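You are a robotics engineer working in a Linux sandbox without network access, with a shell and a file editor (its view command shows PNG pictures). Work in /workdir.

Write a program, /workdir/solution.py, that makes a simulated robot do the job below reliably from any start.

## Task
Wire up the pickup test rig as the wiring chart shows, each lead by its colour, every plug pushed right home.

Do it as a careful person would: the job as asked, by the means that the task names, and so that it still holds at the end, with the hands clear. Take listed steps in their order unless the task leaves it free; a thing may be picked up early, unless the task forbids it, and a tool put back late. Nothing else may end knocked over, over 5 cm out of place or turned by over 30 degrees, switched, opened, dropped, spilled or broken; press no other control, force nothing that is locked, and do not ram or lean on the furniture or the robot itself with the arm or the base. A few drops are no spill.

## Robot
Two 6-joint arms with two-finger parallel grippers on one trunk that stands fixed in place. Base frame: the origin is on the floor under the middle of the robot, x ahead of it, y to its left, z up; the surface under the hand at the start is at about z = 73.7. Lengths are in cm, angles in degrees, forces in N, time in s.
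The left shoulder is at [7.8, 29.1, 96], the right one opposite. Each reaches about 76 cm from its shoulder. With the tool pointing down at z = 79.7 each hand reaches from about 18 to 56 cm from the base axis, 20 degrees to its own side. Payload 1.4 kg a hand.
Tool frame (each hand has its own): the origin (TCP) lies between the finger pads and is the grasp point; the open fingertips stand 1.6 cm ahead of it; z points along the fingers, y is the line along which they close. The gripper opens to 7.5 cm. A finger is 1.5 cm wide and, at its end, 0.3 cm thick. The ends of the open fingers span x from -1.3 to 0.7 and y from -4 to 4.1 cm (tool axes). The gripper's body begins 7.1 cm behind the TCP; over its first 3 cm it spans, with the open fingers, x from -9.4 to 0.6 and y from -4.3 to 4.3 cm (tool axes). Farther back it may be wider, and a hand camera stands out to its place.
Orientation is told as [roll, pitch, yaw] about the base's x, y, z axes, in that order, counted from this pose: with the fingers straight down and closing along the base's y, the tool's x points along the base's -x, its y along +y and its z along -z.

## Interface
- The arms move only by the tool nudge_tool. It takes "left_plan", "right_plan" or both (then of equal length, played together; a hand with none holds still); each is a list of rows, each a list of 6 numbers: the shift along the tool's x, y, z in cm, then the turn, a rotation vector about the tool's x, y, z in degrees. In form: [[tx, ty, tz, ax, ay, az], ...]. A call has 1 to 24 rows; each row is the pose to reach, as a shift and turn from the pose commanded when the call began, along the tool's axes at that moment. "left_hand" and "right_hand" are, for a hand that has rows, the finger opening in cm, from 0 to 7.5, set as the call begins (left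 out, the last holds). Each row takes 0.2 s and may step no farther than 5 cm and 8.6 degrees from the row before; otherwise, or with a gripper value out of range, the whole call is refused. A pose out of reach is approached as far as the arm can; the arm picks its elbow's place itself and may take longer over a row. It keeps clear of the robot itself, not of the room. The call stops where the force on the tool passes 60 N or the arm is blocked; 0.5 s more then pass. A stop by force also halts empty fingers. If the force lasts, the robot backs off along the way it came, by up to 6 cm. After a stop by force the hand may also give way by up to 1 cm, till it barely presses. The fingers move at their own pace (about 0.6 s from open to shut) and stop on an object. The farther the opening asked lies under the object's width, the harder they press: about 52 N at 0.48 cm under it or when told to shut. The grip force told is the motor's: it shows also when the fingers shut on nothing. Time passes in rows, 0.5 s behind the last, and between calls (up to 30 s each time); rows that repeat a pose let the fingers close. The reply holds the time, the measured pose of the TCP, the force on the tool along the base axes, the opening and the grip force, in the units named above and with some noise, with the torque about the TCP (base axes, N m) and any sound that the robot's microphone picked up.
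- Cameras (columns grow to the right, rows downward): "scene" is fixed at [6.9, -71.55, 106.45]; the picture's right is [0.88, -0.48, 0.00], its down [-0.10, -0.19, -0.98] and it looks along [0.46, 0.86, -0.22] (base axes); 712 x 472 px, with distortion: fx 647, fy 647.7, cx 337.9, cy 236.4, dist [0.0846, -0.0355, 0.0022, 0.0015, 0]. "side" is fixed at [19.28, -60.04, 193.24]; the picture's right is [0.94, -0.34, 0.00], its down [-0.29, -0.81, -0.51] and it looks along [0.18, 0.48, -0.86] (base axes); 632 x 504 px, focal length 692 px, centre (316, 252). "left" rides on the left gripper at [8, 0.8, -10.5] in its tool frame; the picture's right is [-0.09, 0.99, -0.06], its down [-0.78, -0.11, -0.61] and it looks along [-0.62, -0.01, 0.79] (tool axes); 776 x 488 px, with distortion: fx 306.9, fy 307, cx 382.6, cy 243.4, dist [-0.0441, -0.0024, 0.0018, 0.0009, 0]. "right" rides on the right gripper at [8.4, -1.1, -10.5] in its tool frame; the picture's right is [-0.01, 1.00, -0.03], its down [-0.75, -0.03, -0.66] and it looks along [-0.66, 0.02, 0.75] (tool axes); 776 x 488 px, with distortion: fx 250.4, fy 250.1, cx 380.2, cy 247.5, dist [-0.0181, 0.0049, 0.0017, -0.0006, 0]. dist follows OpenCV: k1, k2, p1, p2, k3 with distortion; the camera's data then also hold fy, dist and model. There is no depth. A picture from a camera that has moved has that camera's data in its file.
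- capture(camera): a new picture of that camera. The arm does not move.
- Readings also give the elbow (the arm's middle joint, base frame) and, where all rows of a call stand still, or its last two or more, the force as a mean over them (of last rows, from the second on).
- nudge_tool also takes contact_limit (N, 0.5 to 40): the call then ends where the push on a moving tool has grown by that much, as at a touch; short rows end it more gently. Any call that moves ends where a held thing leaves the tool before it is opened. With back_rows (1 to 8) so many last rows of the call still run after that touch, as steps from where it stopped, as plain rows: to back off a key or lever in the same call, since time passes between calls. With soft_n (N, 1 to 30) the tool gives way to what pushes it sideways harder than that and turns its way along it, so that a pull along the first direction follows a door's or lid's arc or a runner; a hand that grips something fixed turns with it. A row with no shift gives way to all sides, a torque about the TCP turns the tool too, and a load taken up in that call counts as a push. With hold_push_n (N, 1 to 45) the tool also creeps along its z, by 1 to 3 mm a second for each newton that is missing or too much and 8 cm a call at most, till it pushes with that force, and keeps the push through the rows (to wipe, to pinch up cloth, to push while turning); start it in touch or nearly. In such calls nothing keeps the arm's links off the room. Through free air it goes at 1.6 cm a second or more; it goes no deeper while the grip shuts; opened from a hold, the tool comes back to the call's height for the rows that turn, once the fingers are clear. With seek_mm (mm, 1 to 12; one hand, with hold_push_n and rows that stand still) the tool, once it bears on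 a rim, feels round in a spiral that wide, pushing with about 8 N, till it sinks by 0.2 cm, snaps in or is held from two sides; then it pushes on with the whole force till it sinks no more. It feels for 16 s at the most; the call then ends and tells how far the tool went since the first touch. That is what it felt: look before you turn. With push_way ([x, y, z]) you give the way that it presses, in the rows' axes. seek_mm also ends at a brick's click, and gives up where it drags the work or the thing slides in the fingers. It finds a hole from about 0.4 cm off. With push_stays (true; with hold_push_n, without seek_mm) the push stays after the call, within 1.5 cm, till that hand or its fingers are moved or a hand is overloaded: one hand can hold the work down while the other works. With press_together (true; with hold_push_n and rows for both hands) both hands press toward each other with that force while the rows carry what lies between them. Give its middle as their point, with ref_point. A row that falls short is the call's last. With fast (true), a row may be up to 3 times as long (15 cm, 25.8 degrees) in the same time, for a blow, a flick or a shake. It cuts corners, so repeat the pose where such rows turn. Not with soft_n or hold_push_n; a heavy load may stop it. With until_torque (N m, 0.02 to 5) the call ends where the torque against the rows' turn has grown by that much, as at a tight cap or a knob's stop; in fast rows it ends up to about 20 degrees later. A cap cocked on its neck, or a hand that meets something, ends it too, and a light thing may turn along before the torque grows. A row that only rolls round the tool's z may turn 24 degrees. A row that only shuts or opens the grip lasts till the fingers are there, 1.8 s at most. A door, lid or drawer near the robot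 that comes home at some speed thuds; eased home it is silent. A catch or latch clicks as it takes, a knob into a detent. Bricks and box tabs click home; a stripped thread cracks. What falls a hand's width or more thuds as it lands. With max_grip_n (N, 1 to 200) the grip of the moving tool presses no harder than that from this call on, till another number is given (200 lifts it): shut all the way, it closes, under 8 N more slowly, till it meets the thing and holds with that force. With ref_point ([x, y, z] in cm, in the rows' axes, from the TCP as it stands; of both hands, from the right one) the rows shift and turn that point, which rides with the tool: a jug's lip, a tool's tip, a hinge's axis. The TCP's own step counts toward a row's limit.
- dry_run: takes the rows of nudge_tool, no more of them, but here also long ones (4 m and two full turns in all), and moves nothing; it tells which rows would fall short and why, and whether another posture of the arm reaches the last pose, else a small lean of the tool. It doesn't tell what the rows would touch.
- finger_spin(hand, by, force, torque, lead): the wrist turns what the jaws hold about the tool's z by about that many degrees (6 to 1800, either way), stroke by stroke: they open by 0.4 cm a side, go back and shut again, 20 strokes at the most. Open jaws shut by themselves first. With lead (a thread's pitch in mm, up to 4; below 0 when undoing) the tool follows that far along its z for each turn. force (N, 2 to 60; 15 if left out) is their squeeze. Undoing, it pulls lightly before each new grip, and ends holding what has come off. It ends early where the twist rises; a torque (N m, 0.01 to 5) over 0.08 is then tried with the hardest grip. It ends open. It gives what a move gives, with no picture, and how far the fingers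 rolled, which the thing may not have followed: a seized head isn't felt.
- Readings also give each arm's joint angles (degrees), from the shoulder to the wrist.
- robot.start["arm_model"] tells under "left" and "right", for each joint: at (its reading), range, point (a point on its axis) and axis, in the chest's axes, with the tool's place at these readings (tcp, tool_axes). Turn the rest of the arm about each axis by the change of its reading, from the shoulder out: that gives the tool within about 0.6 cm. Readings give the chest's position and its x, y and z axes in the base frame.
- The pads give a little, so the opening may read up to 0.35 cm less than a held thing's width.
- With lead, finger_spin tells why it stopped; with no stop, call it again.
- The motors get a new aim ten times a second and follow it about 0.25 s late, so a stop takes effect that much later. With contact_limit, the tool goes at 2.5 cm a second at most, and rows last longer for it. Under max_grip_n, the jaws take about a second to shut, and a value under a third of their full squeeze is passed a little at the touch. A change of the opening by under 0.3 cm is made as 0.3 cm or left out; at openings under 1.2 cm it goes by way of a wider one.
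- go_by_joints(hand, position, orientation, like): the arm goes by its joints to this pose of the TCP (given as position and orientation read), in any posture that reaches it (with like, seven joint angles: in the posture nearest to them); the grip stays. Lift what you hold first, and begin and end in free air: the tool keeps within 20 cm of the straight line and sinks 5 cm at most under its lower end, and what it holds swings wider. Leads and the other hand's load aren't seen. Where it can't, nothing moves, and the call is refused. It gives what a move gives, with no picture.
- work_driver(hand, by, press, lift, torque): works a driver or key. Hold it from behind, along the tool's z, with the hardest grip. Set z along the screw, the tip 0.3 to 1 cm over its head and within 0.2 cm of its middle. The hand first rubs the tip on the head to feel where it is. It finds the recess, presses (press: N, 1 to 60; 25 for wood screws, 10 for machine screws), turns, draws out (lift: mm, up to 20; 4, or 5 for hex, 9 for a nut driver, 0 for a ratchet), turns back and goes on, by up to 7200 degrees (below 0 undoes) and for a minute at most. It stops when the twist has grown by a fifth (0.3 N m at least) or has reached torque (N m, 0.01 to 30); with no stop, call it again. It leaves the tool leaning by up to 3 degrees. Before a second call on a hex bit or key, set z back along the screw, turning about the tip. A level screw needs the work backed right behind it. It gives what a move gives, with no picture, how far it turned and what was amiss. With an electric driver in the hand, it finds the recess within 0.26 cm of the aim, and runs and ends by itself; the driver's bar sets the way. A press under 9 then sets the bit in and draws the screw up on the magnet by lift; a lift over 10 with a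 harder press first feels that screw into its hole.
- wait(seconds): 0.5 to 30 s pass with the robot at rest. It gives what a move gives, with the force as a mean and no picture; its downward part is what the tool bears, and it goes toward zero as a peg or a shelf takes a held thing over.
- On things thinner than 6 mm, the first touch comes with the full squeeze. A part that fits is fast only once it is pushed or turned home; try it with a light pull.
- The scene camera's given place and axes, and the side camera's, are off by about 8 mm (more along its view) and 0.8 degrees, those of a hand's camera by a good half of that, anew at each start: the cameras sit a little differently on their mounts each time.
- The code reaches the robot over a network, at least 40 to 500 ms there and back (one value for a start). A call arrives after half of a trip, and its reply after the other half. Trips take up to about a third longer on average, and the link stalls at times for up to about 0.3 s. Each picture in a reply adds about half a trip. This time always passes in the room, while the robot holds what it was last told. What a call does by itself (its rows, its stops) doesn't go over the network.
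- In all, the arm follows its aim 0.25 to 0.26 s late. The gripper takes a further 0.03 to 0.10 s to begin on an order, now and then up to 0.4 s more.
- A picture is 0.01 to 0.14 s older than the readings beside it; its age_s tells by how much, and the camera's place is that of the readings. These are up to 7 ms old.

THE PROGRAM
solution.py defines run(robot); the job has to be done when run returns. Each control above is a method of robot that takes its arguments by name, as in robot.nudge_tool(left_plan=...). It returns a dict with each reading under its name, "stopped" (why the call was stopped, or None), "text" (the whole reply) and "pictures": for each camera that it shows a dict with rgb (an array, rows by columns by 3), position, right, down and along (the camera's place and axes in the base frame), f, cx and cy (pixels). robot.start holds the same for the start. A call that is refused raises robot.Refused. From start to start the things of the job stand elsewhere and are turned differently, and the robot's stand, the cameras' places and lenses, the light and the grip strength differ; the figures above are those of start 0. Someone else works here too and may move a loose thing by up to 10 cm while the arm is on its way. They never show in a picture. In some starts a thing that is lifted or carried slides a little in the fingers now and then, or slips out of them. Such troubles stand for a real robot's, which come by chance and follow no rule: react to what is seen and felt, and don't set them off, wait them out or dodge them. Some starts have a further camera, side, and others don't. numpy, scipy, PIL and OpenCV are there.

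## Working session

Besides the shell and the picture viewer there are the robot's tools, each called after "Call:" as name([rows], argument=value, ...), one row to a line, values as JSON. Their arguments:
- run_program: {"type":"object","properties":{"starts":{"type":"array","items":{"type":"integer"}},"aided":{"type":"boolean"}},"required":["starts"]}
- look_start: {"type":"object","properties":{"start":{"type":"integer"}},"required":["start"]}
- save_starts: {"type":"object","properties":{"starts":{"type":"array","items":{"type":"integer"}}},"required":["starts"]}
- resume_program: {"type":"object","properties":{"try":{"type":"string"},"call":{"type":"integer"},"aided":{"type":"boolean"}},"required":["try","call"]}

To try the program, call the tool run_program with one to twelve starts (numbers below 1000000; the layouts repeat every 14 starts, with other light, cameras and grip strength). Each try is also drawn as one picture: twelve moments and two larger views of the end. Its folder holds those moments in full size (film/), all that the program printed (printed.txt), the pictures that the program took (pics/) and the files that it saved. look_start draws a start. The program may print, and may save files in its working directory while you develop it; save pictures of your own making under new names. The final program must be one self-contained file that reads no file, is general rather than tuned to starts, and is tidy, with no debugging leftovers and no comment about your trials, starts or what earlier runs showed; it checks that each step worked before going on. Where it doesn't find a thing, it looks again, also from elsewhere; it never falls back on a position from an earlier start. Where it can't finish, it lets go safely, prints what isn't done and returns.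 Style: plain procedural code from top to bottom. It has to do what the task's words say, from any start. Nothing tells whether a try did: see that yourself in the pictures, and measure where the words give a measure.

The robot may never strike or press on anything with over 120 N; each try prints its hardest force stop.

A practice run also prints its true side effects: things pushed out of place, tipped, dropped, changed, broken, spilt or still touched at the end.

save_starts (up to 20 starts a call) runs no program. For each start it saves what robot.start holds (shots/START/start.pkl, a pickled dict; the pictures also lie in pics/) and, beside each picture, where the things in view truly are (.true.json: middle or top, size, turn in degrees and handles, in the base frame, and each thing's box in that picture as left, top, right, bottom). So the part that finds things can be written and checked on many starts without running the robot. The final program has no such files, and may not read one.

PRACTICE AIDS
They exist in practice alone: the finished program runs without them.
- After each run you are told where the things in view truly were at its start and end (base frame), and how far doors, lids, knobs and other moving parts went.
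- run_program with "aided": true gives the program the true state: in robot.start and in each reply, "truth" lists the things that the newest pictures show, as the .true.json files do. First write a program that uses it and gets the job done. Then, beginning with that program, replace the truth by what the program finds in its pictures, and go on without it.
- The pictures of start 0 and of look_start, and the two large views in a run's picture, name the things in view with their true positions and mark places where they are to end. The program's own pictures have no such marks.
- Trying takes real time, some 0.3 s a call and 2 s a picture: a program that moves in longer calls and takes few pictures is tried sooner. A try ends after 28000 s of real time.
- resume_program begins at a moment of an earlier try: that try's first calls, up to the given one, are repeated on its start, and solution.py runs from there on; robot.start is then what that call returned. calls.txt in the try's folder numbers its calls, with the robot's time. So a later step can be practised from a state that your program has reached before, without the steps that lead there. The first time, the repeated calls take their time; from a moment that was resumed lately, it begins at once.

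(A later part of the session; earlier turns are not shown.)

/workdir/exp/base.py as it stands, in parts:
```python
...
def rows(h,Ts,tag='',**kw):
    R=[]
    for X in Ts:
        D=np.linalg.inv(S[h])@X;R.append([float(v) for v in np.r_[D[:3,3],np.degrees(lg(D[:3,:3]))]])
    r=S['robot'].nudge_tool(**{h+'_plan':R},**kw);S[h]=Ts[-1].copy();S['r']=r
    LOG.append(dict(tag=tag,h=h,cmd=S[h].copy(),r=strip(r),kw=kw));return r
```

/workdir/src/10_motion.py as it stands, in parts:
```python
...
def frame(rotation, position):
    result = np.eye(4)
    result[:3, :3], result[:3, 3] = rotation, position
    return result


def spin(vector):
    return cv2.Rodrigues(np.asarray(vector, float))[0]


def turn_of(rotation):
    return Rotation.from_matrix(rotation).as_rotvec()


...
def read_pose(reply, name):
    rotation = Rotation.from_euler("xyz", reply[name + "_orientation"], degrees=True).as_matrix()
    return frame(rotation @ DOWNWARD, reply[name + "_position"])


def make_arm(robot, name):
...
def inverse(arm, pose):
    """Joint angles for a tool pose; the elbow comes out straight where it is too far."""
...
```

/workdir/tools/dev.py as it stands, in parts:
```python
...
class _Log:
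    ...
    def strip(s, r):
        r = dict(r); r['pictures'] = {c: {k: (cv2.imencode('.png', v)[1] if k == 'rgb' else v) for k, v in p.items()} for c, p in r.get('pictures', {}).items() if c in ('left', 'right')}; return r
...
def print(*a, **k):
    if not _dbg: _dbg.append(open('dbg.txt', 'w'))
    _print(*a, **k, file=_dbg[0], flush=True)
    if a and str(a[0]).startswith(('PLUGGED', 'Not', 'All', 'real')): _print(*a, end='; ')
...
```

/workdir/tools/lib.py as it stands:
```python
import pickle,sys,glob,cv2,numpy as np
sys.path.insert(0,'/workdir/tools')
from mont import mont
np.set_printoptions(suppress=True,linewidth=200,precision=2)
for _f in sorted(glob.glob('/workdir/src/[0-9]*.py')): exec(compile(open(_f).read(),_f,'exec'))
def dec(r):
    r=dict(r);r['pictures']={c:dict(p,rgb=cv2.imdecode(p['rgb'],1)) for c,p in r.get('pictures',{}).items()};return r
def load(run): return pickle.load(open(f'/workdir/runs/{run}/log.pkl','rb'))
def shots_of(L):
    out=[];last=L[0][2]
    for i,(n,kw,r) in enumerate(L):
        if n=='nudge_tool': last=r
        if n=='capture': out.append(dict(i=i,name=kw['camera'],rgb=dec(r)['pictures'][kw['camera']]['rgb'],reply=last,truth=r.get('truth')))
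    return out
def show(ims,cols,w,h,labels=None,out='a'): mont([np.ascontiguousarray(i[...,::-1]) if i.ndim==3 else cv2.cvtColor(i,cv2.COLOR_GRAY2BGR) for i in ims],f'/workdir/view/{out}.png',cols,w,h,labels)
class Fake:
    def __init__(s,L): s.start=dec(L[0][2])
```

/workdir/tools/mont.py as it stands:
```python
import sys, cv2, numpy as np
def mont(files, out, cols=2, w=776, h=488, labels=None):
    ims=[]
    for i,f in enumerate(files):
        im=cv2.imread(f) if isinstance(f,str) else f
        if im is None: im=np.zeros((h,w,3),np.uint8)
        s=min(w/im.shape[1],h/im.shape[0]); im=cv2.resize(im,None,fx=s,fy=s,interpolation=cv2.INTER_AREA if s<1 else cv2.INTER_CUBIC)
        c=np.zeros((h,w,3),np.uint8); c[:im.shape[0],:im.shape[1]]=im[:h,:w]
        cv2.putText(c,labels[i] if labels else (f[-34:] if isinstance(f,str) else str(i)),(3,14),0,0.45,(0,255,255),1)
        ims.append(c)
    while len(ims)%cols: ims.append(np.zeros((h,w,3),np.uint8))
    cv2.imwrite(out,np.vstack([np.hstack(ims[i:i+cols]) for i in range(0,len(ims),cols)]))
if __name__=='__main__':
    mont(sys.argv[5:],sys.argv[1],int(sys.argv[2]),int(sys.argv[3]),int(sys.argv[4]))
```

```bash
cd /workdir && ls -la runs/016_start1 | head -20 && grep -v "^  seen" runs/016_start1/dbg.txt | cut -c1-200 | head -230
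```

```text
total 135896
drwxr-xr-x  4 agent agent      4096 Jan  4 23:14 .
drwxr-xr-x 39 agent agent      4096 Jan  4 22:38 ..
-rw-r--r--  1 agent agent     25651 Jan  1  1970 calls.txt
-rw-r--r--  1 agent agent    117032 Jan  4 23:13 dbg.txt
-rw-r--r--  1 agent agent   8312189 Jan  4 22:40 faces.pkz
drwxr-xr-x  2 agent agent      4096 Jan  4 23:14 film
-rw-r--r--  1 agent agent   1462669 Jan  1  1970 film.png
-rw-r--r--  1 agent agent 123968547 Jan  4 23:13 log.pkl
drwxr-xr-x  2 agent agent     20480 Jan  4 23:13 pics
-rw-r--r--  1 agent agent       119 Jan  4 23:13 printed.txt
-rw-r--r--  1 agent agent     63221 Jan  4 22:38 solution.py
-rw-r--r--  1 agent agent     90480 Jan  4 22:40 state0097.pkz
-rw-r--r--  1 agent agent     91124 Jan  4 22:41 state0116.pkz
-rw-r--r--  1 agent agent     88626 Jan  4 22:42 state0153.pkz
-rw-r--r--  1 agent agent     88749 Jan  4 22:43 state0162.pkz
-rw-r--r--  1 agent agent     88506 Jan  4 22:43 state0171.pkz
-rw-r--r--  1 agent agent     88482 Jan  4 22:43 state0180.pkz
-rw-r--r--  1 agent agent     88410 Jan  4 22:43 state0189.pkz
-rw-r--r--  1 agent agent     88455 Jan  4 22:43 state0198.pkz
rig look left 9 0.128462189355577 [49.05  1.22 79.02 -4.37]
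  view 4 0.21  view 7 0.16  view 7 0.21  view 4 0.3  view 5 0.35  view 7 0.53  view 7 0.37  view 7 0.3  view 6 0.17  view 5 0.16  view 4 0.18  seen red [22.7  39.26 75.08] -180 s0.60 #53
rig look right 9 0.1413992271207365 [49.17  1.78 78.73 -2.98]
  view 4 0.1  view 6 0.22  view 4 0.36  view 6 0.33  view 6 0.38  view 7 0.38  view 7 0.38  view 4 0.25  seen yellow [22.06 -0.63 75.13] 24 s0.91 #97

== step ('red', 0) #97 t 117.6 cpu 25
  room 0.00 0.00
  room 0.00 0.00
 plan left [22.62 42.6  75.13] tilt -15 rev 1 -> (array([38.5, 16.5]), -105) cost 4 cpu 26
  grip {'tilt': -15.0, 'reversed': 1.0, 'roll': 0.0, 'final': 0.0, 'aside': 0.0, 'along': 0.0, 'opening': 2.5, 'crowding': 0.0, 'across': 0.0} TRUE [22.4, 42.7, 75.2] 190 90
    down 0.1 [-0.18 -0.08  0.46] [ 0.4 -1.2  8. ]
    down 0.6 [-0.11 -0.05  0.43] [ 1.9 -1.1 12.7]
  width 0.98

== step ('red', 1) #116 t 151.1 cpu 27
  room 0.00 0.00
  room 0.00 0.00
 plan left [38.99 16.91 75.13] tilt 35 rev 0 -> A cost 13 cpu 28
  grip {'tilt': 35.0, 'reversed': 0.0, 'roll': 0.0, 'final': 1.0, 'aside': 0.0, 'along': -0.55, 'opening': 2.5, 'crowding': 0.0, 'across': 0.0} TRUE [39.1, 16.7, 75.2] 268 90
    down 0.1 [-0.17  0.04  0.27] [-1.8  1.   3.8]
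    down 0.6 [-0.19  0.01  0.25] [-1.9  1.9  8.2]
  width 0.98
  held #132 [-2.53  0.    3.07] TRUE [38.6, 16.8, 75.2] 267 90
   tip [-2.53  0.17 -0.03] (21, 21) #135 TRUE [44.0, 11.5, 78.6] -5 91
   tip [-0.9  -0.18  0.06] (21, 21) #137 TRUE [45.6, 11.0, 78.7] -5 91
   tip [-0.63 -0.04 -0.01] (21, 21) #139 TRUE [45.9, 11.2, 78.7] -5 91
    push 0 reached 0.60 [ 0.6  -0.02 -0.05] [-0.9 -0.3  0.9] 0.98 TRUE [47.1, 11.1, 78.7] -5 91
    push 2 reached 0.68 [ 0.72  0.03 -0.02] [-5.5  0.1  4.3] 0.98 TRUE [47.1, 11.1, 78.7] -4 90
    push 5 reached 0.69 [0.85 0.08 0.06] [-8.4  3.1  3.3] 0.98 TRUE [47.2, 11.1, 78.8] -4 90
    push 8 reached 1.27 [1.53 0.14 0.21] [-7.6  0.2 -1. ] 0.98 TRUE [47.8, 11.1, 78.8] -5 91
    push 12 reached 1.35 [1.72 0.16 0.29] [-12.9   1.   -1.3] 0.98 TRUE [47.9, 11.1, 78.8] -5 91
    push 16 reached 1.37 [1.85 0.19 0.3 ] [-14.6   1.1  -1.2] 0.98 TRUE [47.9, 11.1, 78.8] -5 91
    push 19 reached 1.42 [2.01 0.26 0.37] [-17.2   1.5  -1.1] 0.98 TRUE [48.0, 11.1, 78.8] -5 91
    push 22 reached 1.41 [2.11 0.28 0.46] [-18.5   1.5  -3.1] 0.98 TRUE [48.0, 11.1, 78.8] -5 91
  HEARD ['heard: snap']
SHORT left stopped in row 3 (left hand): the arm was blocked; the commanded pose is now the measured one False ['time_s: 205.4', "left joints allow a turn about the tool's z of: [140.0, -100.0]", 'sto
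   tip [ 1.86 -0.    0.05] (21, 21) #150 TRUE [48.4, 11.1, 78.8] -5 92
PLUGGED red A

== step ('red', 2) #153 t 209.2 cpu 29
  room 0.08 0.12
 plan left [26.11 35.64 75.13] tilt 0 rev 0 -> (array([34., 15.]), 0) cost 6 cpu 29
  DRY left hand would fall short: row 19, 20, 21, 22, 23, 24 (row 19: the arm would meet the robot's body; short by 0.6 cm and 0.0 degrees; no clear posture reaches the last pose from here; it does wi
  DRY left hand would fall short: row 20, 21, 22, 23, 24 (row 20: the arm would meet the robot's body; short by 1.3 cm and 0.0 degrees; no clear posture reaches the last pose from here; it does with t
  DRY left hand would fall short: row 16, 17, 18 (row 16: the arm would meet the robot's body; short by 1.3 cm and 0.0 degrees; no clear posture reaches the last pose from here; it does with the tool 
  DRY left hand would fall short: row 20, 21, 22, 23, 24 (row 20: the arm would meet the robot's body; short by 1.2 cm and 0.0 degrees; no clear posture reaches the last pose from here; it does with t
  DRY left hand would fall short: row 16, 17, 18, 19, 20, 21, 22, 23, 24 (row 16: the arm would meet the robot's body; short by 0.5 cm and 8.0 degrees; no clear posture reaches the last pose from here
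  DRY left hand would fall short: row 14, 15, 16, 17, 18 (row 14: the arm would meet the robot's body; short by 0.7 cm and 4.0 degrees; no clear posture reaches the last pose from here; it does with t
  NO ROUTE left [26.11 35.64 80.68]

== step ('red', 3) #162 t 213.3 cpu 29
  room 0.09 0.10
 plan left [26.08 35.63 75.13] tilt 0 rev 0 -> (array([34., 15.]), 0) cost 5 cpu 30
  DRY left hand would fall short: row 19, 20, 21, 22, 23, 24 (row 19: the arm would meet the robot's body; short by 0.6 cm and 0.0 degrees; no clear posture reaches the last pose from here; it does wi
  DRY left hand would fall short: row 20, 21, 22, 23, 24 (row 20: the arm would meet the robot's body; short by 1.3 cm and 0.0 degrees; no clear posture reaches the last pose from here; it does with t
  DRY left hand would fall short: row 16, 17, 18 (row 16: the arm would meet the robot's body; short by 1.3 cm and 0.0 degrees; no clear posture reaches the last pose from here; it does with the tool 
  DRY left hand would fall short: row 20, 21, 22, 23, 24 (row 20: the arm would meet the robot's body; short by 1.2 cm and 0.0 degrees; no clear posture reaches the last pose from here; it does with t
  DRY left hand would fall short: row 16, 17, 18, 19, 20, 21, 22, 23, 24 (row 16: the arm would meet the robot's body; short by 0.5 cm and 7.0 degrees; no clear posture reaches the last pose from here
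  DRY left hand would fall short: row 14, 15, 16, 17, 18 (row 14: the arm would meet the robot's body; short by 0.6 cm and 4.0 degrees; no clear posture reaches the last pose from here; it does with t
  NO ROUTE left [26.08 35.63 80.68]

== step ('red', 4) #171 t 217.2 cpu 30
  room 0.09 0.11
 plan left [26.08 35.63 75.13] tilt 0 rev 0 -> (array([34., 15.]), 0) cost 5 cpu 31
  DRY left hand would fall short: row 19, 20, 21, 22, 23, 24 (row 19: the arm would meet the robot's body; short by 0.6 cm and 0.0 degrees; no clear posture reaches the last pose from here; it does wi
  DRY left hand would fall short: row 20, 21, 22, 23, 24 (row 20: the arm would meet the robot's body; short by 1.3 cm and 0.0 degrees; no clear posture reaches the last pose from here; it does with t
  DRY left hand would fall short: row 16, 17, 18 (row 16: the arm would meet the robot's body; short by 1.3 cm and 0.0 degrees; no clear posture reaches the last pose from here; it does with the tool 
  DRY left hand would fall short: row 20, 21, 22, 23, 24 (row 20: the arm would meet the robot's body; short by 1.2 cm and 0.0 degrees; no clear posture reaches the last pose from here; it does with t
  DRY left hand would fall short: row 16, 17, 18, 19, 20, 21, 22, 23, 24 (row 16: the arm would meet the robot's body; short by 0.5 cm and 7.0 degrees; no clear posture reaches the last pose from here
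  DRY left hand would fall short: row 14, 15, 16, 17, 18 (row 14: the arm would meet the robot's body; short by 0.6 cm and 4.0 degrees; no clear posture reaches the last pose from here; it does with t
  NO ROUTE left [26.08 35.63 80.68]

== step ('red', 5) #180 t 221.1 cpu 31
  room 0.09 0.10
 plan left [26.08 35.63 75.13] tilt 0 rev 0 -> (array([34., 15.]), 0) cost 5 cpu 31
  DRY left hand would fall short: row 19, 20, 21, 22, 23, 24 (row 19: the arm would meet the robot's body; short by 0.6 cm and 0.0 degrees; no clear posture reaches the last pose from here; it does wi
  DRY left hand would fall short: row 20, 21, 22, 23, 24 (row 20: the arm would meet the robot's body; short by 1.3 cm and 0.0 degrees; no clear posture reaches the last pose from here; it does with t
  DRY left hand would fall short: row 16, 17, 18 (row 16: the arm would meet the robot's body; short by 1.3 cm and 0.0 degrees; no clear posture reaches the last pose from here; it does with the tool 
  DRY left hand would fall short: row 20, 21, 22, 23, 24 (row 20: the arm would meet the robot's body; short by 1.2 cm and 0.0 degrees; no clear posture reaches the last pose from here; it does with t
  DRY left hand would fall short: row 16, 17, 18, 19, 20, 21, 22, 23, 24 (row 16: the arm would meet the robot's body; short by 0.5 cm and 7.0 degrees; no clear posture reaches the last pose from here
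  DRY left hand would fall short: row 14, 15, 16, 17, 18 (row 14: the arm would meet the robot's body; short by 0.6 cm and 4.0 degrees; no clear posture reaches the last pose from here; it does with t
  NO ROUTE left [26.08 35.63 80.68]

== step ('red', 6) #189 t 225.0 cpu 31
  room 0.09 0.11
 plan left [26.08 35.63 75.13] tilt 0 rev 0 -> (array([34., 15.]), 0) cost 5 cpu 32
  DRY left hand would fall short: row 19, 20, 21, 22, 23, 24 (row 19: the arm would meet the robot's body; short by 0.6 cm and 0.0 degrees; no clear posture reaches the last pose from here; it does wi
  DRY left hand would fall short: row 20, 21, 22, 23, 24 (row 20: the arm would meet the robot's body; short by 1.3 cm and 0.0 degrees; no clear posture reaches the last pose from here; it does with t
  DRY left hand would fall short: row 16, 17, 18 (row 16: the arm would meet the robot's body; short by 1.3 cm and 0.0 degrees; no clear posture reaches the last pose from here; it does with the tool 
  DRY left hand would fall short: row 20, 21, 22, 23, 24 (row 20: the arm would meet the robot's body; short by 1.2 cm and 0.0 degrees; no clear posture reaches the last pose from here; it does with t
  DRY left hand would fall short: row 16, 17, 18, 19, 20, 21, 22, 23, 24 (row 16: the arm would meet the robot's body; short by 0.5 cm and 7.0 degrees; no clear posture reaches the last pose from here
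  DRY left hand would fall short: row 14, 15, 16, 17, 18 (row 14: the arm would meet the robot's body; short by 0.6 cm and 4.0 degrees; no clear posture reaches the last pose from here; it does with t
  NO ROUTE left [26.08 35.63 80.68]

== step ('red', 7) #198 t 228.9 cpu 32
  room 0.09 0.10
 plan left [26.08 35.63 75.13] tilt 0 rev 0 -> (array([34., 15.]), 0) cost 5 cpu 33
  DRY left hand would fall short: row 19, 20, 21, 22, 23, 24 (row 19: the arm would meet the robot's body; short by 0.6 cm and 0.0 degrees; no clear posture reaches the last pose from here; it does wi
  DRY left hand would fall short: row 20, 21, 22, 23, 24 (row 20: the arm would meet the robot's body; short by 1.3 cm and 0.0 degrees; no clear posture reaches the last pose from here; it does with t
  DRY left hand would fall short: row 16, 17, 18 (row 16: the arm would meet the robot's body; short by 1.3 cm and 0.0 degrees; no clear posture reaches the last pose from here; it does with the tool 
  DRY left hand would fall short: row 20, 21, 22, 23, 24 (row 20: the arm would meet the robot's body; short by 1.2 cm and 0.0 degrees; no clear posture reaches the last pose from here; it does with t
  DRY left hand would fall short: row 16, 17, 18, 19, 20, 21, 22, 23, 24 (row 16: the arm would meet the robot's body; short by 0.5 cm and 7.0 degrees; no clear posture reaches the last pose from here
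  DRY left hand would fall short: row 14, 15, 16, 17, 18 (row 14: the arm would meet the robot's body; short by 0.6 cm and 4.0 degrees; no clear posture reaches the last pose from here; it does with t
  NO ROUTE left [26.08 35.63 80.68]

== step ('red', 8) #207 t 232.7 cpu 33
  room 0.09 0.11
 plan left [26.08 35.63 75.13] tilt 0 rev 0 -> (array([34., 15.]), 0) cost 5 cpu 33
  DRY left hand would fall short: row 19, 20, 21, 22, 23, 24 (row 19: the arm would meet the robot's body; short by 0.6 cm and 0.0 degrees; no clear posture reaches the last pose from here; it does wi
  DRY left hand would fall short: row 20, 21, 22, 23, 24 (row 20: the arm would meet the robot's body; short by 1.3 cm and 0.0 degrees; no clear posture reaches the last pose from here; it does with t
  DRY left hand would fall short: row 16, 17, 18 (row 16: the arm would meet the robot's body; short by 1.3 cm and 0.0 degrees; no clear posture reaches the last pose from here; it does with the tool 
  DRY left hand would fall short: row 20, 21, 22, 23, 24 (row 20: the arm would meet the robot's body; short by 1.2 cm and 0.0 degrees; no clear posture reaches the last pose from here; it does with t
  DRY left hand would fall short: row 16, 17, 18, 19, 20, 21, 22, 23, 24 (row 16: the arm would meet the robot's body; short by 0.5 cm and 7.0 degrees; no clear posture reaches the last pose from here
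  DRY left hand would fall short: row 14, 15, 16, 17, 18 (row 14: the arm would meet the robot's body; short by 0.6 cm and 4.0 degrees; no clear posture reaches the last pose from here; it does with t
  NO ROUTE left [26.08 35.63 80.68]

== step ('red', 9) #216 t 236.6 cpu 33
  room 0.09 0.11
 plan left [26.08 35.63 75.13] tilt 0 rev 0 -> (array([34., 15.]), 0) cost 5 cpu 34
  DRY left hand would fall short: row 19, 20, 21, 22, 23, 24 (row 19: the arm would meet the robot's body; short by 0.6 cm and 0.0 degrees; no clear posture reaches the last pose from here; it does wi
  DRY left hand would fall short: row 20, 21, 22, 23, 24 (row 20: the arm would meet the robot's body; short by 1.3 cm and 0.0 degrees; no clear posture reaches the last pose from here; it does with t
  DRY left hand would fall short: row 16, 17, 18 (row 16: the arm would meet the robot's body; short by 1.3 cm and 0.0 degrees; no clear posture reaches the last pose from here; it does with the tool 
  DRY left hand would fall short: row 20, 21, 22, 23, 24 (row 20: the arm would meet the robot's body; short by 1.2 cm and 0.0 degrees; no clear posture reaches the last pose from here; it does with t
  DRY left hand would fall short: row 16, 17, 18, 19, 20, 21, 22, 23, 24 (row 16: the arm would meet the robot's body; short by 0.5 cm and 7.0 degrees; no clear posture reaches the last pose from here
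  DRY left hand would fall short: row 14, 15, 16, 17, 18 (row 14: the arm would meet the robot's body; short by 0.6 cm and 4.0 degrees; no clear posture reaches the last pose from here; it does with t
  NO ROUTE left [26.08 35.63 80.68]

== step ('red', 10) #225 t 240.4 cpu 34
  room 0.09 0.10
 plan left [26.08 35.63 75.13] tilt 0 rev 0 -> (array([34., 15.]), 0) cost 5 cpu 34
  DRY left hand would fall short: row 19, 20, 21, 22, 23, 24 (row 19: the arm would meet the robot's body; short by 0.6 cm and 0.0 degrees; no clear posture reaches the last pose from here; it does wi
  DRY left hand would fall short: row 20, 21, 22, 23, 24 (row 20: the arm would meet the robot's body; short by 1.3 cm and 0.0 degrees; no clear posture reaches the last pose from here; it does with t
  DRY left hand would fall short: row 16, 17, 18 (row 16: the arm would meet the robot's body; short by 1.3 cm and 0.0 degrees; no clear posture reaches the last pose from here; it does with the tool 
  DRY left hand would fall short: row 20, 21, 22, 23, 24 (row 20: the arm would meet the robot's body; short by 1.2 cm and 0.0 degrees; no clear posture reaches the last pose from here; it does with t
  DRY left hand would fall short: row 16, 17, 18, 19, 20, 21, 22, 23, 24 (row 16: the arm would meet the robot's body; short by 0.5 cm and 7.0 degrees; no clear posture reaches the last pose from here
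  DRY left hand would fall short: row 14, 15, 16, 17, 18 (row 14: the arm would meet the robot's body; short by 0.6 cm and 4.0 degrees; no clear posture reaches the last pose from here; it does with t
  NO ROUTE left [26.08 35.63 80.68]

== step ('red', 11) #234 t 244.3 cpu 34
  room 0.09 0.11
 plan left [26.08 35.62 75.13] tilt 0 rev 0 -> (array([34., 15.]), 0) cost 5 cpu 35
  DRY left hand would fall short: row 19, 20, 21, 22, 23, 24 (row 19: the arm would meet the robot's body; short by 0.6 cm and 0.0 degrees; no clear posture reaches the last pose from here; it does wi
  DRY left hand would fall short: row 20, 21, 22, 23, 24 (row 20: the arm would meet the robot's body; short by 1.3 cm and 0.0 degrees; no clear posture reaches the last pose from here; it does with t
  DRY left hand would fall short: row 16, 17, 18 (row 16: the arm would meet the robot's body; short by 1.3 cm and 0.0 degrees; no clear posture reaches the last pose from here; it does with the tool 
  DRY left hand would fall short: row 20, 21, 22, 23, 24 (row 20: the arm would meet the robot's body; short by 1.2 cm and 0.0 degrees; no clear posture reaches the last pose from here; it does with t
  DRY left hand would fall short: row 16, 17, 18, 19, 20, 21, 22, 23, 24 (row 16: the arm would meet the robot's body; short by 0.5 cm and 7.0 degrees; no clear posture reaches the last pose from here
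  DRY left hand would fall short: row 14, 15, 16, 17, 18 (row 14: the arm would meet the robot's body; short by 0.6 cm and 4.0 degrees; no clear posture reaches the last pose from here; it does with t
  NO ROUTE left [26.08 35.62 80.68]

== step ('red', 12) #243 t 248.3 cpu 35
  room 0.08 0.11
 plan left [26.08 35.63 75.13] tilt 0 rev 0 -> (array([34., 15.]), 0) cost 5 cpu 36
  DRY left hand would fall short: row 19, 20, 21, 22, 23, 24 (row 19: the arm would meet the robot's body; short by 0.6 cm and 0.0 degrees; no clear posture reaches the last pose from here; it does wi
  DRY left hand would fall short: row 20, 21, 22, 23, 24 (row 20: the arm would meet the robot's body; short by 1.3 cm and 0.0 degrees; no clear posture reaches the last pose from here; it does with t
  DRY left hand would fall short: row 16, 17, 18 (row 16: the arm would meet the robot's body; short by 1.3 cm and 0.0 degrees; no clear posture reaches the last pose from here; it does with the tool 
  DRY left hand would fall short: row 20, 21, 22, 23, 24 (row 20: the arm would meet the robot's body; short by 1.2 cm and 0.0 degrees; no clear posture reaches the last pose from here; it does with t
  DRY left hand would fall short: row 16, 17, 18, 19, 20, 21, 22, 23, 24 (row 16: the arm would meet the robot's body; short by 0.5 cm and 7.0 degrees; no clear posture reaches the last pose from here
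  DRY left hand would fall short: row 14, 15, 16, 17, 18 (row 14: the arm would meet the robot's body; short by 0.6 cm and 4.0 degrees; no clear posture reaches the last pose from here; it does with t
  NO ROUTE left [26.08 35.63 80.68]

== step ('red', 13) #252 t 252.2 cpu 36
  room 0.08 0.11
 plan left [26.08 35.63 75.13] tilt 0 rev 0 -> (array([34., 15.]), 0) cost 5 cpu 36
  DRY left hand would fall short: row 19, 20, 21, 22, 23, 24 (row 19: the arm would meet the robot's body; short by 0.6 cm and 0.0 degrees; no clear posture reaches the last pose from here; it does wi
  DRY left hand would fall short: row 20, 21, 22, 23, 24 (row 20: the arm would meet the robot's body; short by 1.3 cm and 0.0 degrees; no clear posture reaches the last pose from here; it does with t
  DRY left hand would fall short: row 16, 17, 18 (row 16: the arm would meet the robot's body; short by 1.3 cm and 0.0 degrees; no clear posture reaches the last pose from here; it does with the tool 
  DRY left hand would fall short: row 20, 21, 22, 23, 24 (row 20: the arm would meet the robot's body; short by 1.2 cm and 0.0 degrees; no clear posture reaches the last pose from here; it does with t
  DRY left hand would fall short: row 16, 17, 18, 19, 20, 21, 22, 23, 24 (row 16: the arm would meet the robot's body; short by 0.5 cm and 7.0 degrees; no clear posture reaches the last pose from here
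  DRY left hand would fall short: row 14, 15, 16, 17, 18 (row 14: the arm would meet the robot's body; short by 0.6 cm and 4.0 degrees; no clear posture reaches the last pose from here; it does with t
  NO ROUTE left [26.08 35.63 80.68]

== step ('yellow', 0) #261 t 256.2 cpu 36
  room 0.00 0.00
  room 0.00 0.00
 plan left [27.32  4.67 75.13] tilt 0 rev 1 -> (array([35.5,  7.5]), 30) cost -2 cpu 37
  grip {'tilt': 0.0, 'reversed': 1.0, 'roll': 0.0, 'final': 0.0, 'aside': 0.0, 'along': 0.0, 'opening': 2.5, 'crowding': 0.0, 'across': 0.0} TRUE [27.4, 4.7, 75.2] 96 90
    down 0.1 [-0.05  0.25  0.34] [1.  1.8 6.5]
    down 0.6 [0.02 0.3  0.33] [-1.3  1.   7. ]
  width 0.98

== step ('yellow', 1) #278 t 284.3 cpu 38
  room 0.00 0.00
  room 0.00 0.00
 plan left [36.56  7.18 75.13] tilt 35 rev 0 -> B cost 13 cpu 39
  grip {'tilt': 35.0, 'reversed': 0.0, 'roll': 0.0, 'final': 1.0, 'aside': 0.0, 'along': -0.55, 'opening': 2.5, 'crowding': 0.0, 'across': 0.0} TRUE [36.7, 7.2, 75.2] 43 90
    down 0.1 [0.05 0.16 0.29] [-1.2 -0.6  3.5]
    down 0.6 [0.16 0.25 0.27] [-3.1  0.1  7.2]
  width 0.98
  held #298 [-2.32  0.    2.97] TRUE [36.6, 7.3, 75.2] 43 90
   tip [-1.71  0.01  0.37] (15, 18) #301 TRUE [44.7, 6.5, 78.9] 2 92
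   tip [0.2  0.17 0.54] (15, 18) #303 TRUE [46.6, 6.6, 79.1] 2 92
   tip [-0.59 -0.01 -0.05] (15, 18) #305 TRUE [45.8, 6.4, 78.5] 2 92
    push 0 reached 0.39 [ 0.39 -0.02 -0.01] [-0.1 -0.5  0.6] 0.98 TRUE [46.8, 6.4, 78.6] 2 92
    push 2 reached 0.41 [ 0.45 -0.03 -0.03] [-3.6  0.9  1.6] 0.98 TRUE [46.8, 6.4, 78.6] 0 91
    push 5 reached 0.47 [0.63 0.04 0.05] [-8.2  0.6  2.6] 0.98 TRUE [46.8, 6.4, 78.6] 0 91
    push 8 reached 1.16 [1.42 0.12 0.28] [-8.4  1.   1.3] 0.98 TRUE [47.6, 6.4, 78.7] 2 93
    push 10 reached 1.19 [1.5  0.12 0.27] [-9.8  0.2 -0.5] 0.98 TRUE [47.6, 6.4, 78.7] 2 92
    push 14 reached 1.26 [1.68 0.18 0.38] [-12.1   1.7   0.3] 0.98 TRUE [47.7, 6.4, 78.7] 2 92
    push 17 reached 1.30 [1.83 0.18 0.39] [-17.1   2.1  -0.1] 0.98 TRUE [47.8, 6.4, 78.7] 2 92
    push 20 reached 1.32 [1.96 0.26 0.5 ] [-16.2   0.4  -0.4] 0.98 TRUE [47.8, 6.4, 78.7] 2 92
    push 24 reached 1.27 [2.02 0.33 0.55] [-21.9   1.4   0.1] 0.98 TRUE [47.8, 6.4, 78.7] 2 92
SHORT left stopped in row 4 (left hand): the arm was blocked; the commanded pose is now the measured one False ['time_s: 349.1', "left joints allow a turn about the tool's z of: [140.0, -90.0]", 'stop
   tip [1.51 0.01 0.13] (15, 18) #316 TRUE [47.9, 6.4, 78.8] 0 92
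SHORT left None True ['time_s: 354.4', "left joints allow a turn about the tool's z of: [150.0, -90.0]", 'stops so far: 2']
SHORT left None True ['time_s: 356.1', "left joints allow a turn about the tool's z of: [150.0, -90.0]", 'stops so far: 2']
SHORT left None True ['time_s: 358.7', "left joints allow a turn about the tool's z of: [160.0, -80.0]", 'stops so far: 2']
SHORT left None True ['time_s: 360.0', "left hand out of reach, approached as far as the arm can: row 3 (row 3: the arm would meet the robot's body; short by 0.8 cm and 0.0 degrees)", "left joints all

== step ('yellow', 2) #323 t 362.9 cpu 40
  room 0.00 0.00
  room 0.00 0.00
 plan left [27.59 10.22 75.13] tilt 35 rev 0 -> B cost 22 cpu 41
  DRY left hand would fall short: row 18, 19, 20, 21, 22, 23, 24 (row 18: the arm would meet the robot's body; short by 0.5 cm and 0.0 degrees; no clear posture reaches the last pose from here; it doe
  DRY left hand would fall short: row 20, 21, 22, 23, 24 (row 20: the arm would meet the robot's body; short by 2.0 cm and 0.0 degrees; no clear posture reaches the last pose from here; it does with t
  DRY left hand would fall short: row 15, 16, 17, 18 (row 15: the arm would meet the robot's body; short by 0.5 cm and 0.0 degrees; no clear posture reaches the last pose from here; it does with the t
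  DRY left hand would fall short: row 20, 21, 22, 23, 24 (row 20: the arm would meet the robot's body; short by 2.0 cm and 0.0 degrees; no clear posture reaches the last pose from here; it does with t
  DRY left hand would fall short: row 15, 16, 17, 18, 19, 20, 21, 22, 23, 24 (row 15: the arm would meet the robot's body; short by 0.4 cm and 3.0 degrees; no clear posture reaches the last pose from 
  DRY left hand would fall short: row 14, 15, 16, 17, 18 (row 14: the arm would meet the robot's body; short by 0.8 cm and 9.0 degrees; no clear posture reaches the last pose from here; it does with t
  NO ROUTE left [26.87  9.44 80.67]

== step ('yellow', 3) #332 t 366.0 cpu 41
  room 0.00 0.00
  room 0.00 0.00
 plan left [27.42 10.18 75.13] tilt 0 rev 0 -> (array([35.5,  7.5]), 0) cost -3 cpu 42
  grip {'tilt': 0.0, 'reversed': 0.0, 'roll': 0.0, 'final': 0.0, 'aside': 0.0, 'along': 0.0, 'opening': 2.5, 'crowding': 0.0, 'across': 0.0} TRUE [27.8, 10.2, 75.2] 47 90
    down 0.1 [-0.23  0.11  0.35] [-1.   0.9  6.4]
    down 0.6 [-0.25  0.1   0.32] [-0.3  2.4 11.5]
  width 1.01

== step ('yellow', 4) #349 t 392.4 cpu 42
```

```bash
cd /workdir && cat > tools/pushes.py <<'E'
import sys,re
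for run in sys.argv[1:]:
    cur=None;seq=[];out=[];lasttip=''
    def flush():
        global seq
        if seq: print(' ',cur,lasttip,' '.join(seq))
        seq=[]
    print(run)
    for l in open(f'/workdir/runs/{run}/dbg.txt'):
        if l.startswith(' plan'): flush(); cur=l.split('->')[1].split('cost')[0].strip()+' '+l.split()[1][0]
        m=re.match(r'\s+push (\d+) reached (\S+) .*TRUE \[(\S+),',l)
        if m: seq.append('%s:%s'%(m[1],m[3]))
        if seq and 'HEARD' in l: seq.append(l.split('heard: ')[1][:-3].upper())
        if seq and l.startswith('SHORT'): seq.append('BLOCK' if 'blocked' in l else 'SHORT')
        if l.startswith('   tip'):
            if seq: seq.append('=> '+l.split('TRUE')[1].strip()+' seen '+l.split('[')[1].split()[0]); flush()
            else: lasttip='#'+l.split('#')[1].split()[0]
    flush()
E
python3 tools/pushes.py 016_start1 016_start8 | cut -c1-260 | awk 'NR<=45'
```

```text
016_start1
  A l #139 0:47.1 2:47.1 5:47.2 8:47.8 12:47.9 16:47.9 19:48.0 22:48.0 SNAP BLOCK => [48.4, 11.1, 78.8] -5 92 seen 1.86
  B l #305 0:46.8 2:46.8 5:46.8 8:47.6 10:47.6 14:47.7 17:47.8 20:47.8 24:47.8 BLOCK => [47.9, 6.4, 78.8] 0 92 seen 1.51
  B l #376 0:46.8 2:47.1 3:47.1 6:47.5 10:47.6 14:47.7 17:47.8 SNAP => [48.1, 6.4, 78.8] -3 90 seen 1.86
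  MIDDLE l #431 0:48.1 2:48.4 5:48.6 8:48.9 12:48.9 16:49.0 19:49.0 22:49.1 SNAP BLOCK => [49.4, 29.0, 78.8] 0 90 seen 1.77
  selector OUT r #783 0:45.0 2:46.0 3:46.1 6:46.2 10:46.8 12:46.9 15:46.9 18:46.9 22:47.1 26:47.6 SNAP BLOCK => [48.0, -4.2, 78.8] -4 90 seen 3.48
  IN r #826 0:43.8 2:44.5 3:45.1 4:45.3 8:45.3 12:45.3 15:45.3 18:45.3 22:45.3 26:45.3 BLOCK => [45.2, -14.1, 78.6] 3 94 seen 1.89
  IN r #842 0:43.8 2:44.4 3:45.0 4:45.4 6:45.6 10:45.6 13:45.6 16:45.8 20:45.8 24:46.3 27:46.3 BLOCK => [46.3, -14.2, 78.8] -2 91 seen 2.98
  IN r #859 0:43.8 2:44.5 3:44.5 6:44.5 10:44.5 14:44.5 17:44.5 20:44.5 24:44.5 BLOCK => [44.1, -14.4, 78.3] -20 81 seen 0.37
  IN r #876 0:43.8 2:44.5 3:44.5 6:44.5 10:44.5 14:44.5 17:44.5 20:44.5 24:44.5 BLOCK => [44.0, -14.2, 78.3] -17 83 seen 0.28
  IN r #891 0:43.9 2:44.4 3:44.4 6:44.4 10:44.4 14:44.4 17:44.4 20:44.4 24:44.4 BLOCK => [43.9, -14.6, 78.4] -18 82 seen 0.18
  IN r #906 0:43.9 2:44.6 3:44.6 6:45.2 8:45.3 12:45.3 15:45.3 18:45.3 22:45.3 26:45.3 BLOCK => [45.3, -14.1, 79.1] -13 85 seen 1.96
  IN r #922 0:43.8 2:44.5 3:44.5 6:44.5 10:44.5 14:44.5 17:44.5 20:44.5 24:44.5 BLOCK => [44.2, -14.3, 78.2] -19 81 seen 0.53
  IN r #962 0:43.8 2:44.7 3:45.4 4:45.6 8:45.6 12:46.0 15:46.0 18:46.0 22:46.0 26:46.0 BLOCK => [46.0, -14.1, 78.8] 6 91 seen 2.72
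  IN r #978 0:43.8 2:44.6 3:45.4 4:45.6 8:45.8 12:45.8 15:46.2 18:46.3 22:46.3 26:46.4 BLOCK => [46.4, -14.1, 78.9] -13 89 seen 3.09
016_start8
  NECK l #136 0:47.3 2:48.0 3:48.0 6:48.1 10:48.2 14:48.2 17:48.3 20:48.3 24:48.3 BLOCK => [48.3, 31.2, 79.2] -19 84 seen 1.56
  NECK l #155 0:47.3 2:47.9 3:48.0 6:48.1 10:48.1 14:48.2 17:48.4 20:48.4 24:48.4 BLOCK => [48.4, 31.2, 79.1] -16 85 seen 1.67
  NECK l #170 0:47.2 2:47.7 3:47.7 6:47.7 10:47.7 14:47.7 17:47.7 20:47.7 BLOCK => [47.6, 31.3, 78.7] -25 81 seen 0.67
  NECK l #184 0:47.2 2:47.7 3:47.7 6:47.7 10:47.7 14:47.7 17:47.7 20:47.7 BLOCK => [47.7, 31.6, 78.9] -20 84 seen 0.81
  NECK l #198 0:47.2 2:47.7 3:47.7 6:47.7 10:47.7 14:47.7 17:47.7 20:47.7 BLOCK => [47.5, 31.0, 78.8] -22 83 seen 0.6
  NECK l #212 0:47.2 2:47.8 3:48.0 6:48.1 10:48.1 14:48.1 17:48.2 20:48.3 24:48.3 BLOCK => [48.3, 31.2, 79.1] -18 84 seen 1.56
  NECK l #229 0:47.2 2:47.7 3:47.7 6:47.7 10:47.7 14:47.7 17:47.7 20:47.7 BLOCK => [47.7, 31.3, 78.4] -31 78 seen 0.85
  NECK l #269 0:47.7 4:47.7 7:47.8 10:48.5 12:48.6 16:48.6 19:48.7 22:48.7 BLOCK => [48.7, 31.2, 79.0] 191 87 seen 1.06
  NECK l #285 0:47.9 2:48.0 5:48.1 8:48.5 10:48.5 14:48.6 17:48.6 20:48.6 SNAP BLOCK => [49.1, 31.2, 79.0] 180 89 seen 1.46
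  A l #341 0:46.7 2:46.7 5:46.8 8:47.5 12:47.5 16:47.5 19:47.6 22:47.7 SNAP BLOCK => [48.0, 19.2, 79.0] -5 89 seen 1.85
  B l #398 0:45.7 2:46.5 3:46.6 6:46.6 10:46.7 14:46.7 17:47.1 20:47.1 24:47.2 BLOCK => [47.1, 14.6, 79.0] -9 87 seen 1.83
  B l #413 0:45.8 2:46.5 3:46.6 6:46.6 10:46.7 14:46.7 17:46.7 20:47.1 24:47.1 BLOCK => [47.1, 14.6, 79.1] -10 86 seen 1.82
  B l #428 0:45.8 2:46.3 3:46.3 6:46.3 10:46.3 14:46.3 17:46.3 20:46.3 24:46.3 BLOCK => [45.8, 14.6, 78.6] -15 82 seen 0.52
  B l #443 0:45.8 2:46.3 3:46.3 6:46.3 10:46.3 14:46.3 17:46.3 20:46.3 24:46.3 BLOCK => [46.1, 14.8, 78.9] -11 85 seen 0.84
  B l #462 0:45.8 2:46.2 5:46.2 8:46.2 12:46.2 16:46.2 19:46.2 22:46.2 BLOCK => [45.9, 14.4, 78.8] -13 84 seen 0.54
  B l #476 0:45.8 2:46.5 3:46.5 6:46.6 10:46.7 14:46.7 17:47.0 20:47.1 24:47.1 BLOCK => [47.1, 14.6, 79.1] -10 86 seen 1.8
  B l #491 0:45.8 2:46.3 3:46.3 6:46.3 10:46.3 14:46.3 17:46.3 20:46.3 24:46.3 28:46.3 SHORT
  B l #551 0:46.3 4:46.3 7:46.4 10:46.4 14:47.1 16:47.2 19:47.2 22:47.2 BLOCK => [47.2, 14.6, 79.0] -8 87 seen 0.84
  B l #567 0:46.5 4:46.6 7:46.7 10:47.1 12:47.1 16:47.1 19:47.2 22:47.2 BLOCK => [47.1, 14.6, 79.0] -8 88 seen 0.75
  B l #581 0:46.3 4:46.3 7:46.3 10:46.3 14:46.3 => [46.3, 14.7, 78.2] -6 89 seen -0.1
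  B l #592 0:46.3 4:46.3 7:46.3 10:46.3 14:46.3 => [46.3, 14.9, 78.4] -6 88 seen -0.09
  B l #603 0:46.2 4:46.2 7:46.2 10:46.2 14:46.2 => [46.2, 14.4, 78.3] -6 88 seen -0.11
  B l #616 0:46.5 2:46.5 5:46.6 8:46.7 12:47.1 14:47.1 17:47.1 20:47.2 24:47.2 BLOCK => [47.0, 14.6, 79.0] -7 89 seen 0.71
  B l #631 0:46.3 4:46.3 7:46.3 10:46.3 14:46.3 => [46.3, 14.7, 78.0] -6 89 seen -0.1
  B l #666 0:46.3 2:46.4 5:46.4 8:46.4 12:46.7 14:47.1 17:47.2 20:47.2 24:47.2 BLOCK => [47.1, 14.6, 78.9] -4 91 seen 0.96
  B l #681 0:46.5 2:46.5 5:46.6 8:46.7 12:47.1 16:47.1 19:47.1 22:47.2 BLOCK => [47.1, 14.6, 78.9] -4 91 seen 0.99
  B l #695 0:46.3 2:46.3 5:46.3 8:46.3 12:46.3 16:46.3 => [46.3, 14.7, 78.2] -4 91 seen 0.15
  B l #707 0:46.3 2:46.5 5:46.6 8:46.7 12:47.1 16:47.1 19:47.2 22:47.2 BLOCK => [47.1, 14.6, 78.8] -4 92 seen 1.01
  B l #721 0:46.4 2:46.4 5:46.4 8:46.6 12:47.1 14:47.1 17:47.2 20:47.2 24:47.2 BLOCK => [47.0, 14.6, 78.9] -4 91 seen 0.97
```

```bash
cd /workdir && cat > /tmp/blk.py <<'E'
exec(open('/workdir/tools/lib.py').read())
for run in sys.argv[1:]:
    L=load(run);R=Fake(L);arms={n:make_arm(R,n) for n in('left','right')}
    print(run,arms['left']['wrist'],arms['left']['links'],np.degrees(arms['left']['limits']))
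    cmd={n:read_pose(L[0][2],n) for n in arms};k=0
    for i,(n,kw,r) in enumerate(L):
        if n!='nudge_tool': continue
        nm='left' if 'left_plan' in kw else 'right';rows=kw[nm+'_plan'];a=arms[nm]
        st=r['stopped'];ri=int(st.split('row ')[1].split()[0]) if st else len(rows)
        row=rows[ri-1];c=cmd[nm]@frame(spin(np.radians(row[3:])),row[:3]);m=read_pose(r,nm)
        if st and k<14:
            k+=1
            print(i,nm,st[:70],'| cmd-prev meas',c[:3,3]-prev[:3,3],'%.1f'%np.linalg.norm(c[:3,3]-prev[:3,3]),'rot %.1f'%np.degrees(np.linalg.norm(turn_of(c[:3,:3]@prev[:3,:3].T))),'dq',np.degrees(inverse(a,c)-inverse(a,prev)).round(1),'F',pf,r[nm+'_force'],r[nm+'_gripper_force'])
        cmd[nm]=m if st or 'out of reach' in r['text'] else c
        prev=m;pf=r[nm+'_force']
E
OMP_NUM_THREADS=1 python3 /tmp/blk.py 016_start1 | cut -c1-260; for s in 0 1 8 10; do echo $s; grep "^SHORT" runs/016_start$s/dbg.txt | grep -v "was blocked" | sed 's/time_s: [0-9.]*//; s/"[a-z]* joints allow[^"]*"//' | cut -c1-150 | sed 's/[0-9]\+/N/g' | sort | uniq -c | sort -rn | head -8; done
```

```text
016_start1 [ -4.4   -0.   -16.63] [26.4  25.22  7.4 ] [[-160.5   -87.98  -11.82  -74.21  -88.   -118.  ]
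 [ 160.5   118.02  161.18  101.79   88.    118.  ]]
149 left stopped in row 3 (left hand): the arm was blocked; the commanded pose  | cmd-prev meas [13.45 -0.91 17.22] 21.9 rot 43.6 dq [  3.1  -3.2  -7.2 -31.8  -8.5   0.1] F [-23.0, 2.4, -1.7] [4.0, -1.9, -4.8] 54.6
315 left stopped in row 4 (left hand): the arm was blocked; the commanded pose  | cmd-prev meas [12.33 -0.9  14.52] 19.1 rot 38.7 dq [  3.7  -2.5  -6.5 -27.5  -9.1  -0.6] F [-21.9, 1.4, 0.1] [2.3, -1.7, -4.0] 54.7
440 left stopped in row 4 (left hand): the arm was blocked; the commanded pose  | cmd-prev meas [13.33 -1.11 17.28] 21.9 rot 42.3 dq [ -0.5  -3.3  -7.2 -31.8   0.6  -0.2] F [-19.0, 1.5, -1.2] [4.9, -1.2, -6.0] 54.4
795 right stopped in row 3 (right hand): the arm was blocked; the commanded pose | cmd-prev meas [13.6  -2.21 15.25] 20.6 rot 43.3 dq [ -5.3  -3.3  -5.2 -30.   16.7  -0.7] F [-24.9, 0.9, -0.9] [0.3, 1.0, -1.8] 55.4
837 right stopped in row 4 (right hand): the arm was blocked; the commanded pose | cmd-prev meas [13.87  0.28 15.82] 21.0 rot 42.3 dq [ -3.8  -2.3  -8.2 -29.9   9.3   0.1] F [-24.3, 0.1, 0.5] [-1.6, 0.2, -1.0] 54.7
854 right stopped in row 4 (right hand): the arm was blocked; the commanded pose | cmd-prev meas [13.47 -0.02 16.87] 21.6 rot 43.3 dq [ -3.4  -2.9  -8.5 -29.3  10.5   1.2] F [-23.6, 0.7, -3.0] [2.7, 0.8, -2.3] 55.1
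869 right stopped in row 4 (right hand): the arm was blocked; the commanded pose | cmd-prev meas [13.29  0.44 14.46] 19.6 rot 40.2 dq [ -3.6  -2.   -7.4 -28.5   9.6   0.7] F [-24.9, 0.3, 1.7] [-0.4, -0.4, 0.8] 54.8
886 right stopped in row 4 (right hand): the arm was blocked; the commanded pose | cmd-prev meas [12.35  0.23 13.93] 18.6 rot 37.9 dq [ -3.6  -2.3  -7.1 -25.9   9.3   1.1] F [-24.1, 0.5, 1.2] [-1.1, -0.6, 0.3] 55.2
901 right stopped in row 4 (right hand): the arm was blocked; the commanded pose | cmd-prev meas [12.67  0.24 14.12] 19.0 rot 38.5 dq [ -3.6  -2.   -7.3 -26.8   9.1   0.8] F [-27.4, 0.8, 1.4] [-1.8, -1.0, -0.7] 54.7
917 right stopped in row 4 (right hand): the arm was blocked; the commanded pose | cmd-prev meas [12.77 -0.08 14.9 ] 19.6 rot 39.3 dq [ -3.8  -1.9  -7.9 -27.3   9.2   0.3] F [-26.3, 1.4, 0.8] [1.6, 1.5, -4.6] 55.1
932 right stopped in row 4 (right hand): the arm was blocked; the commanded pose | cmd-prev meas [13.27  0.51 14.36] 19.6 rot 40.6 dq [ -3.3  -2.   -6.9 -29.5   9.9   0.5] F [-24.0, 1.5, 0.1] [-1.2, 0.1, 0.2] 55.5
973 right stopped in row 4 (right hand): the arm was blocked; the commanded pose | cmd-prev meas [12.59 -0.1  15.31] 19.8 rot 40.0 dq [ -3.4  -2.6  -7.4 -27.6   9.5   0.8] F [-21.1, 1.1, -2.1] [3.1, 0.7, -4.3] 49.0
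989 right stopped in row 4 (right hand): the arm was blocked; the commanded pose | cmd-prev meas [12.96  0.08 15.81] 20.4 rot 41.0 dq [ -3.4  -2.8  -7.7 -28.2   9.2   0.8] F [-22.8, 1.3, -4.0] [2.8, 0.7, -3.8] 49.1
992 right stopped in row 5 (right hand): the force on the tool passed its limit  | cmd-prev meas [-7.81  0.28  0.1 ] 7.8 rot 8.0 dq [ 5.9 -9.3  8.6  9.8 -0.2  5.3] F [15.6, -0.7, -14.8] [-0.3, -2.7, 2.0] 49.9
0
     14 SHORT right None True ['', , 'stops so far: N, the hardest at N N']
     11 SHORT left None True ['', , 'stops so far: N, the hardest at N N']
      5 SHORT left stopped in row N (left hand): the force on the tool passed its limit at N N (the readings are from after the stop); the commanded pose is 
      2 SHORT right stopped in row N (right hand): the force on the tool passed its limit at N N (the readings are from after the stop); the commanded pose i
1
      3 SHORT left None True ['', , 'stops so far: N']
      2 SHORT right stopped in row N (right hand): the force on the tool passed its limit at N N (the readings are from after the stop); the commanded pose i
      2 SHORT right None True ['', , 'stops so far: N, the hardest at N N']
      1 SHORT right None True ['', , 'stops so far: N']
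      1 SHORT left None True ['', "left hand out of reach, approached as far as the arm can: row N (row N: the arm would meet the robot's body; short by N.N c
      1 SHORT left None False ['', "left hand out of reach, approached as far as the arm can: row N (row N: the arm would meet the robot's body; short by N.N 
8
      4 SHORT left None True ['', , 'stops so far: N, the hardest at N N']
      2 SHORT left None True ['', , 'stops so far: N']
      1 SHORT left stopped in row N (left hand): the held thing left the tool; the commanded pose is now the measured one True ['', , 'stops so far: N, the h
      1 SHORT left stopped in row N (left hand): the force on the tool passed its limit at N N (the readings are from after the stop); the commanded pose is 
10
     32 SHORT right None True ['', , 'stops so far: N, the hardest at N N']
     10 SHORT left None True ['', , 'stops so far: N']
      8 SHORT right stopped in row N (right hand): the force on the tool passed its limit at N N (the readings are from after the stop); the commanded pose i
      1 SHORT right None False ['', "right hand out of reach, approached as far as the arm can: row N (row N: the arm would meet the robot's body; short by N.
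      1 SHORT left stopped in row N (left hand): the force on the tool passed its limit at N N (the readings are from after the stop); the commanded pose is 
      1 SHORT left None True ['', , 'stops so far: N, the hardest at N N']
```

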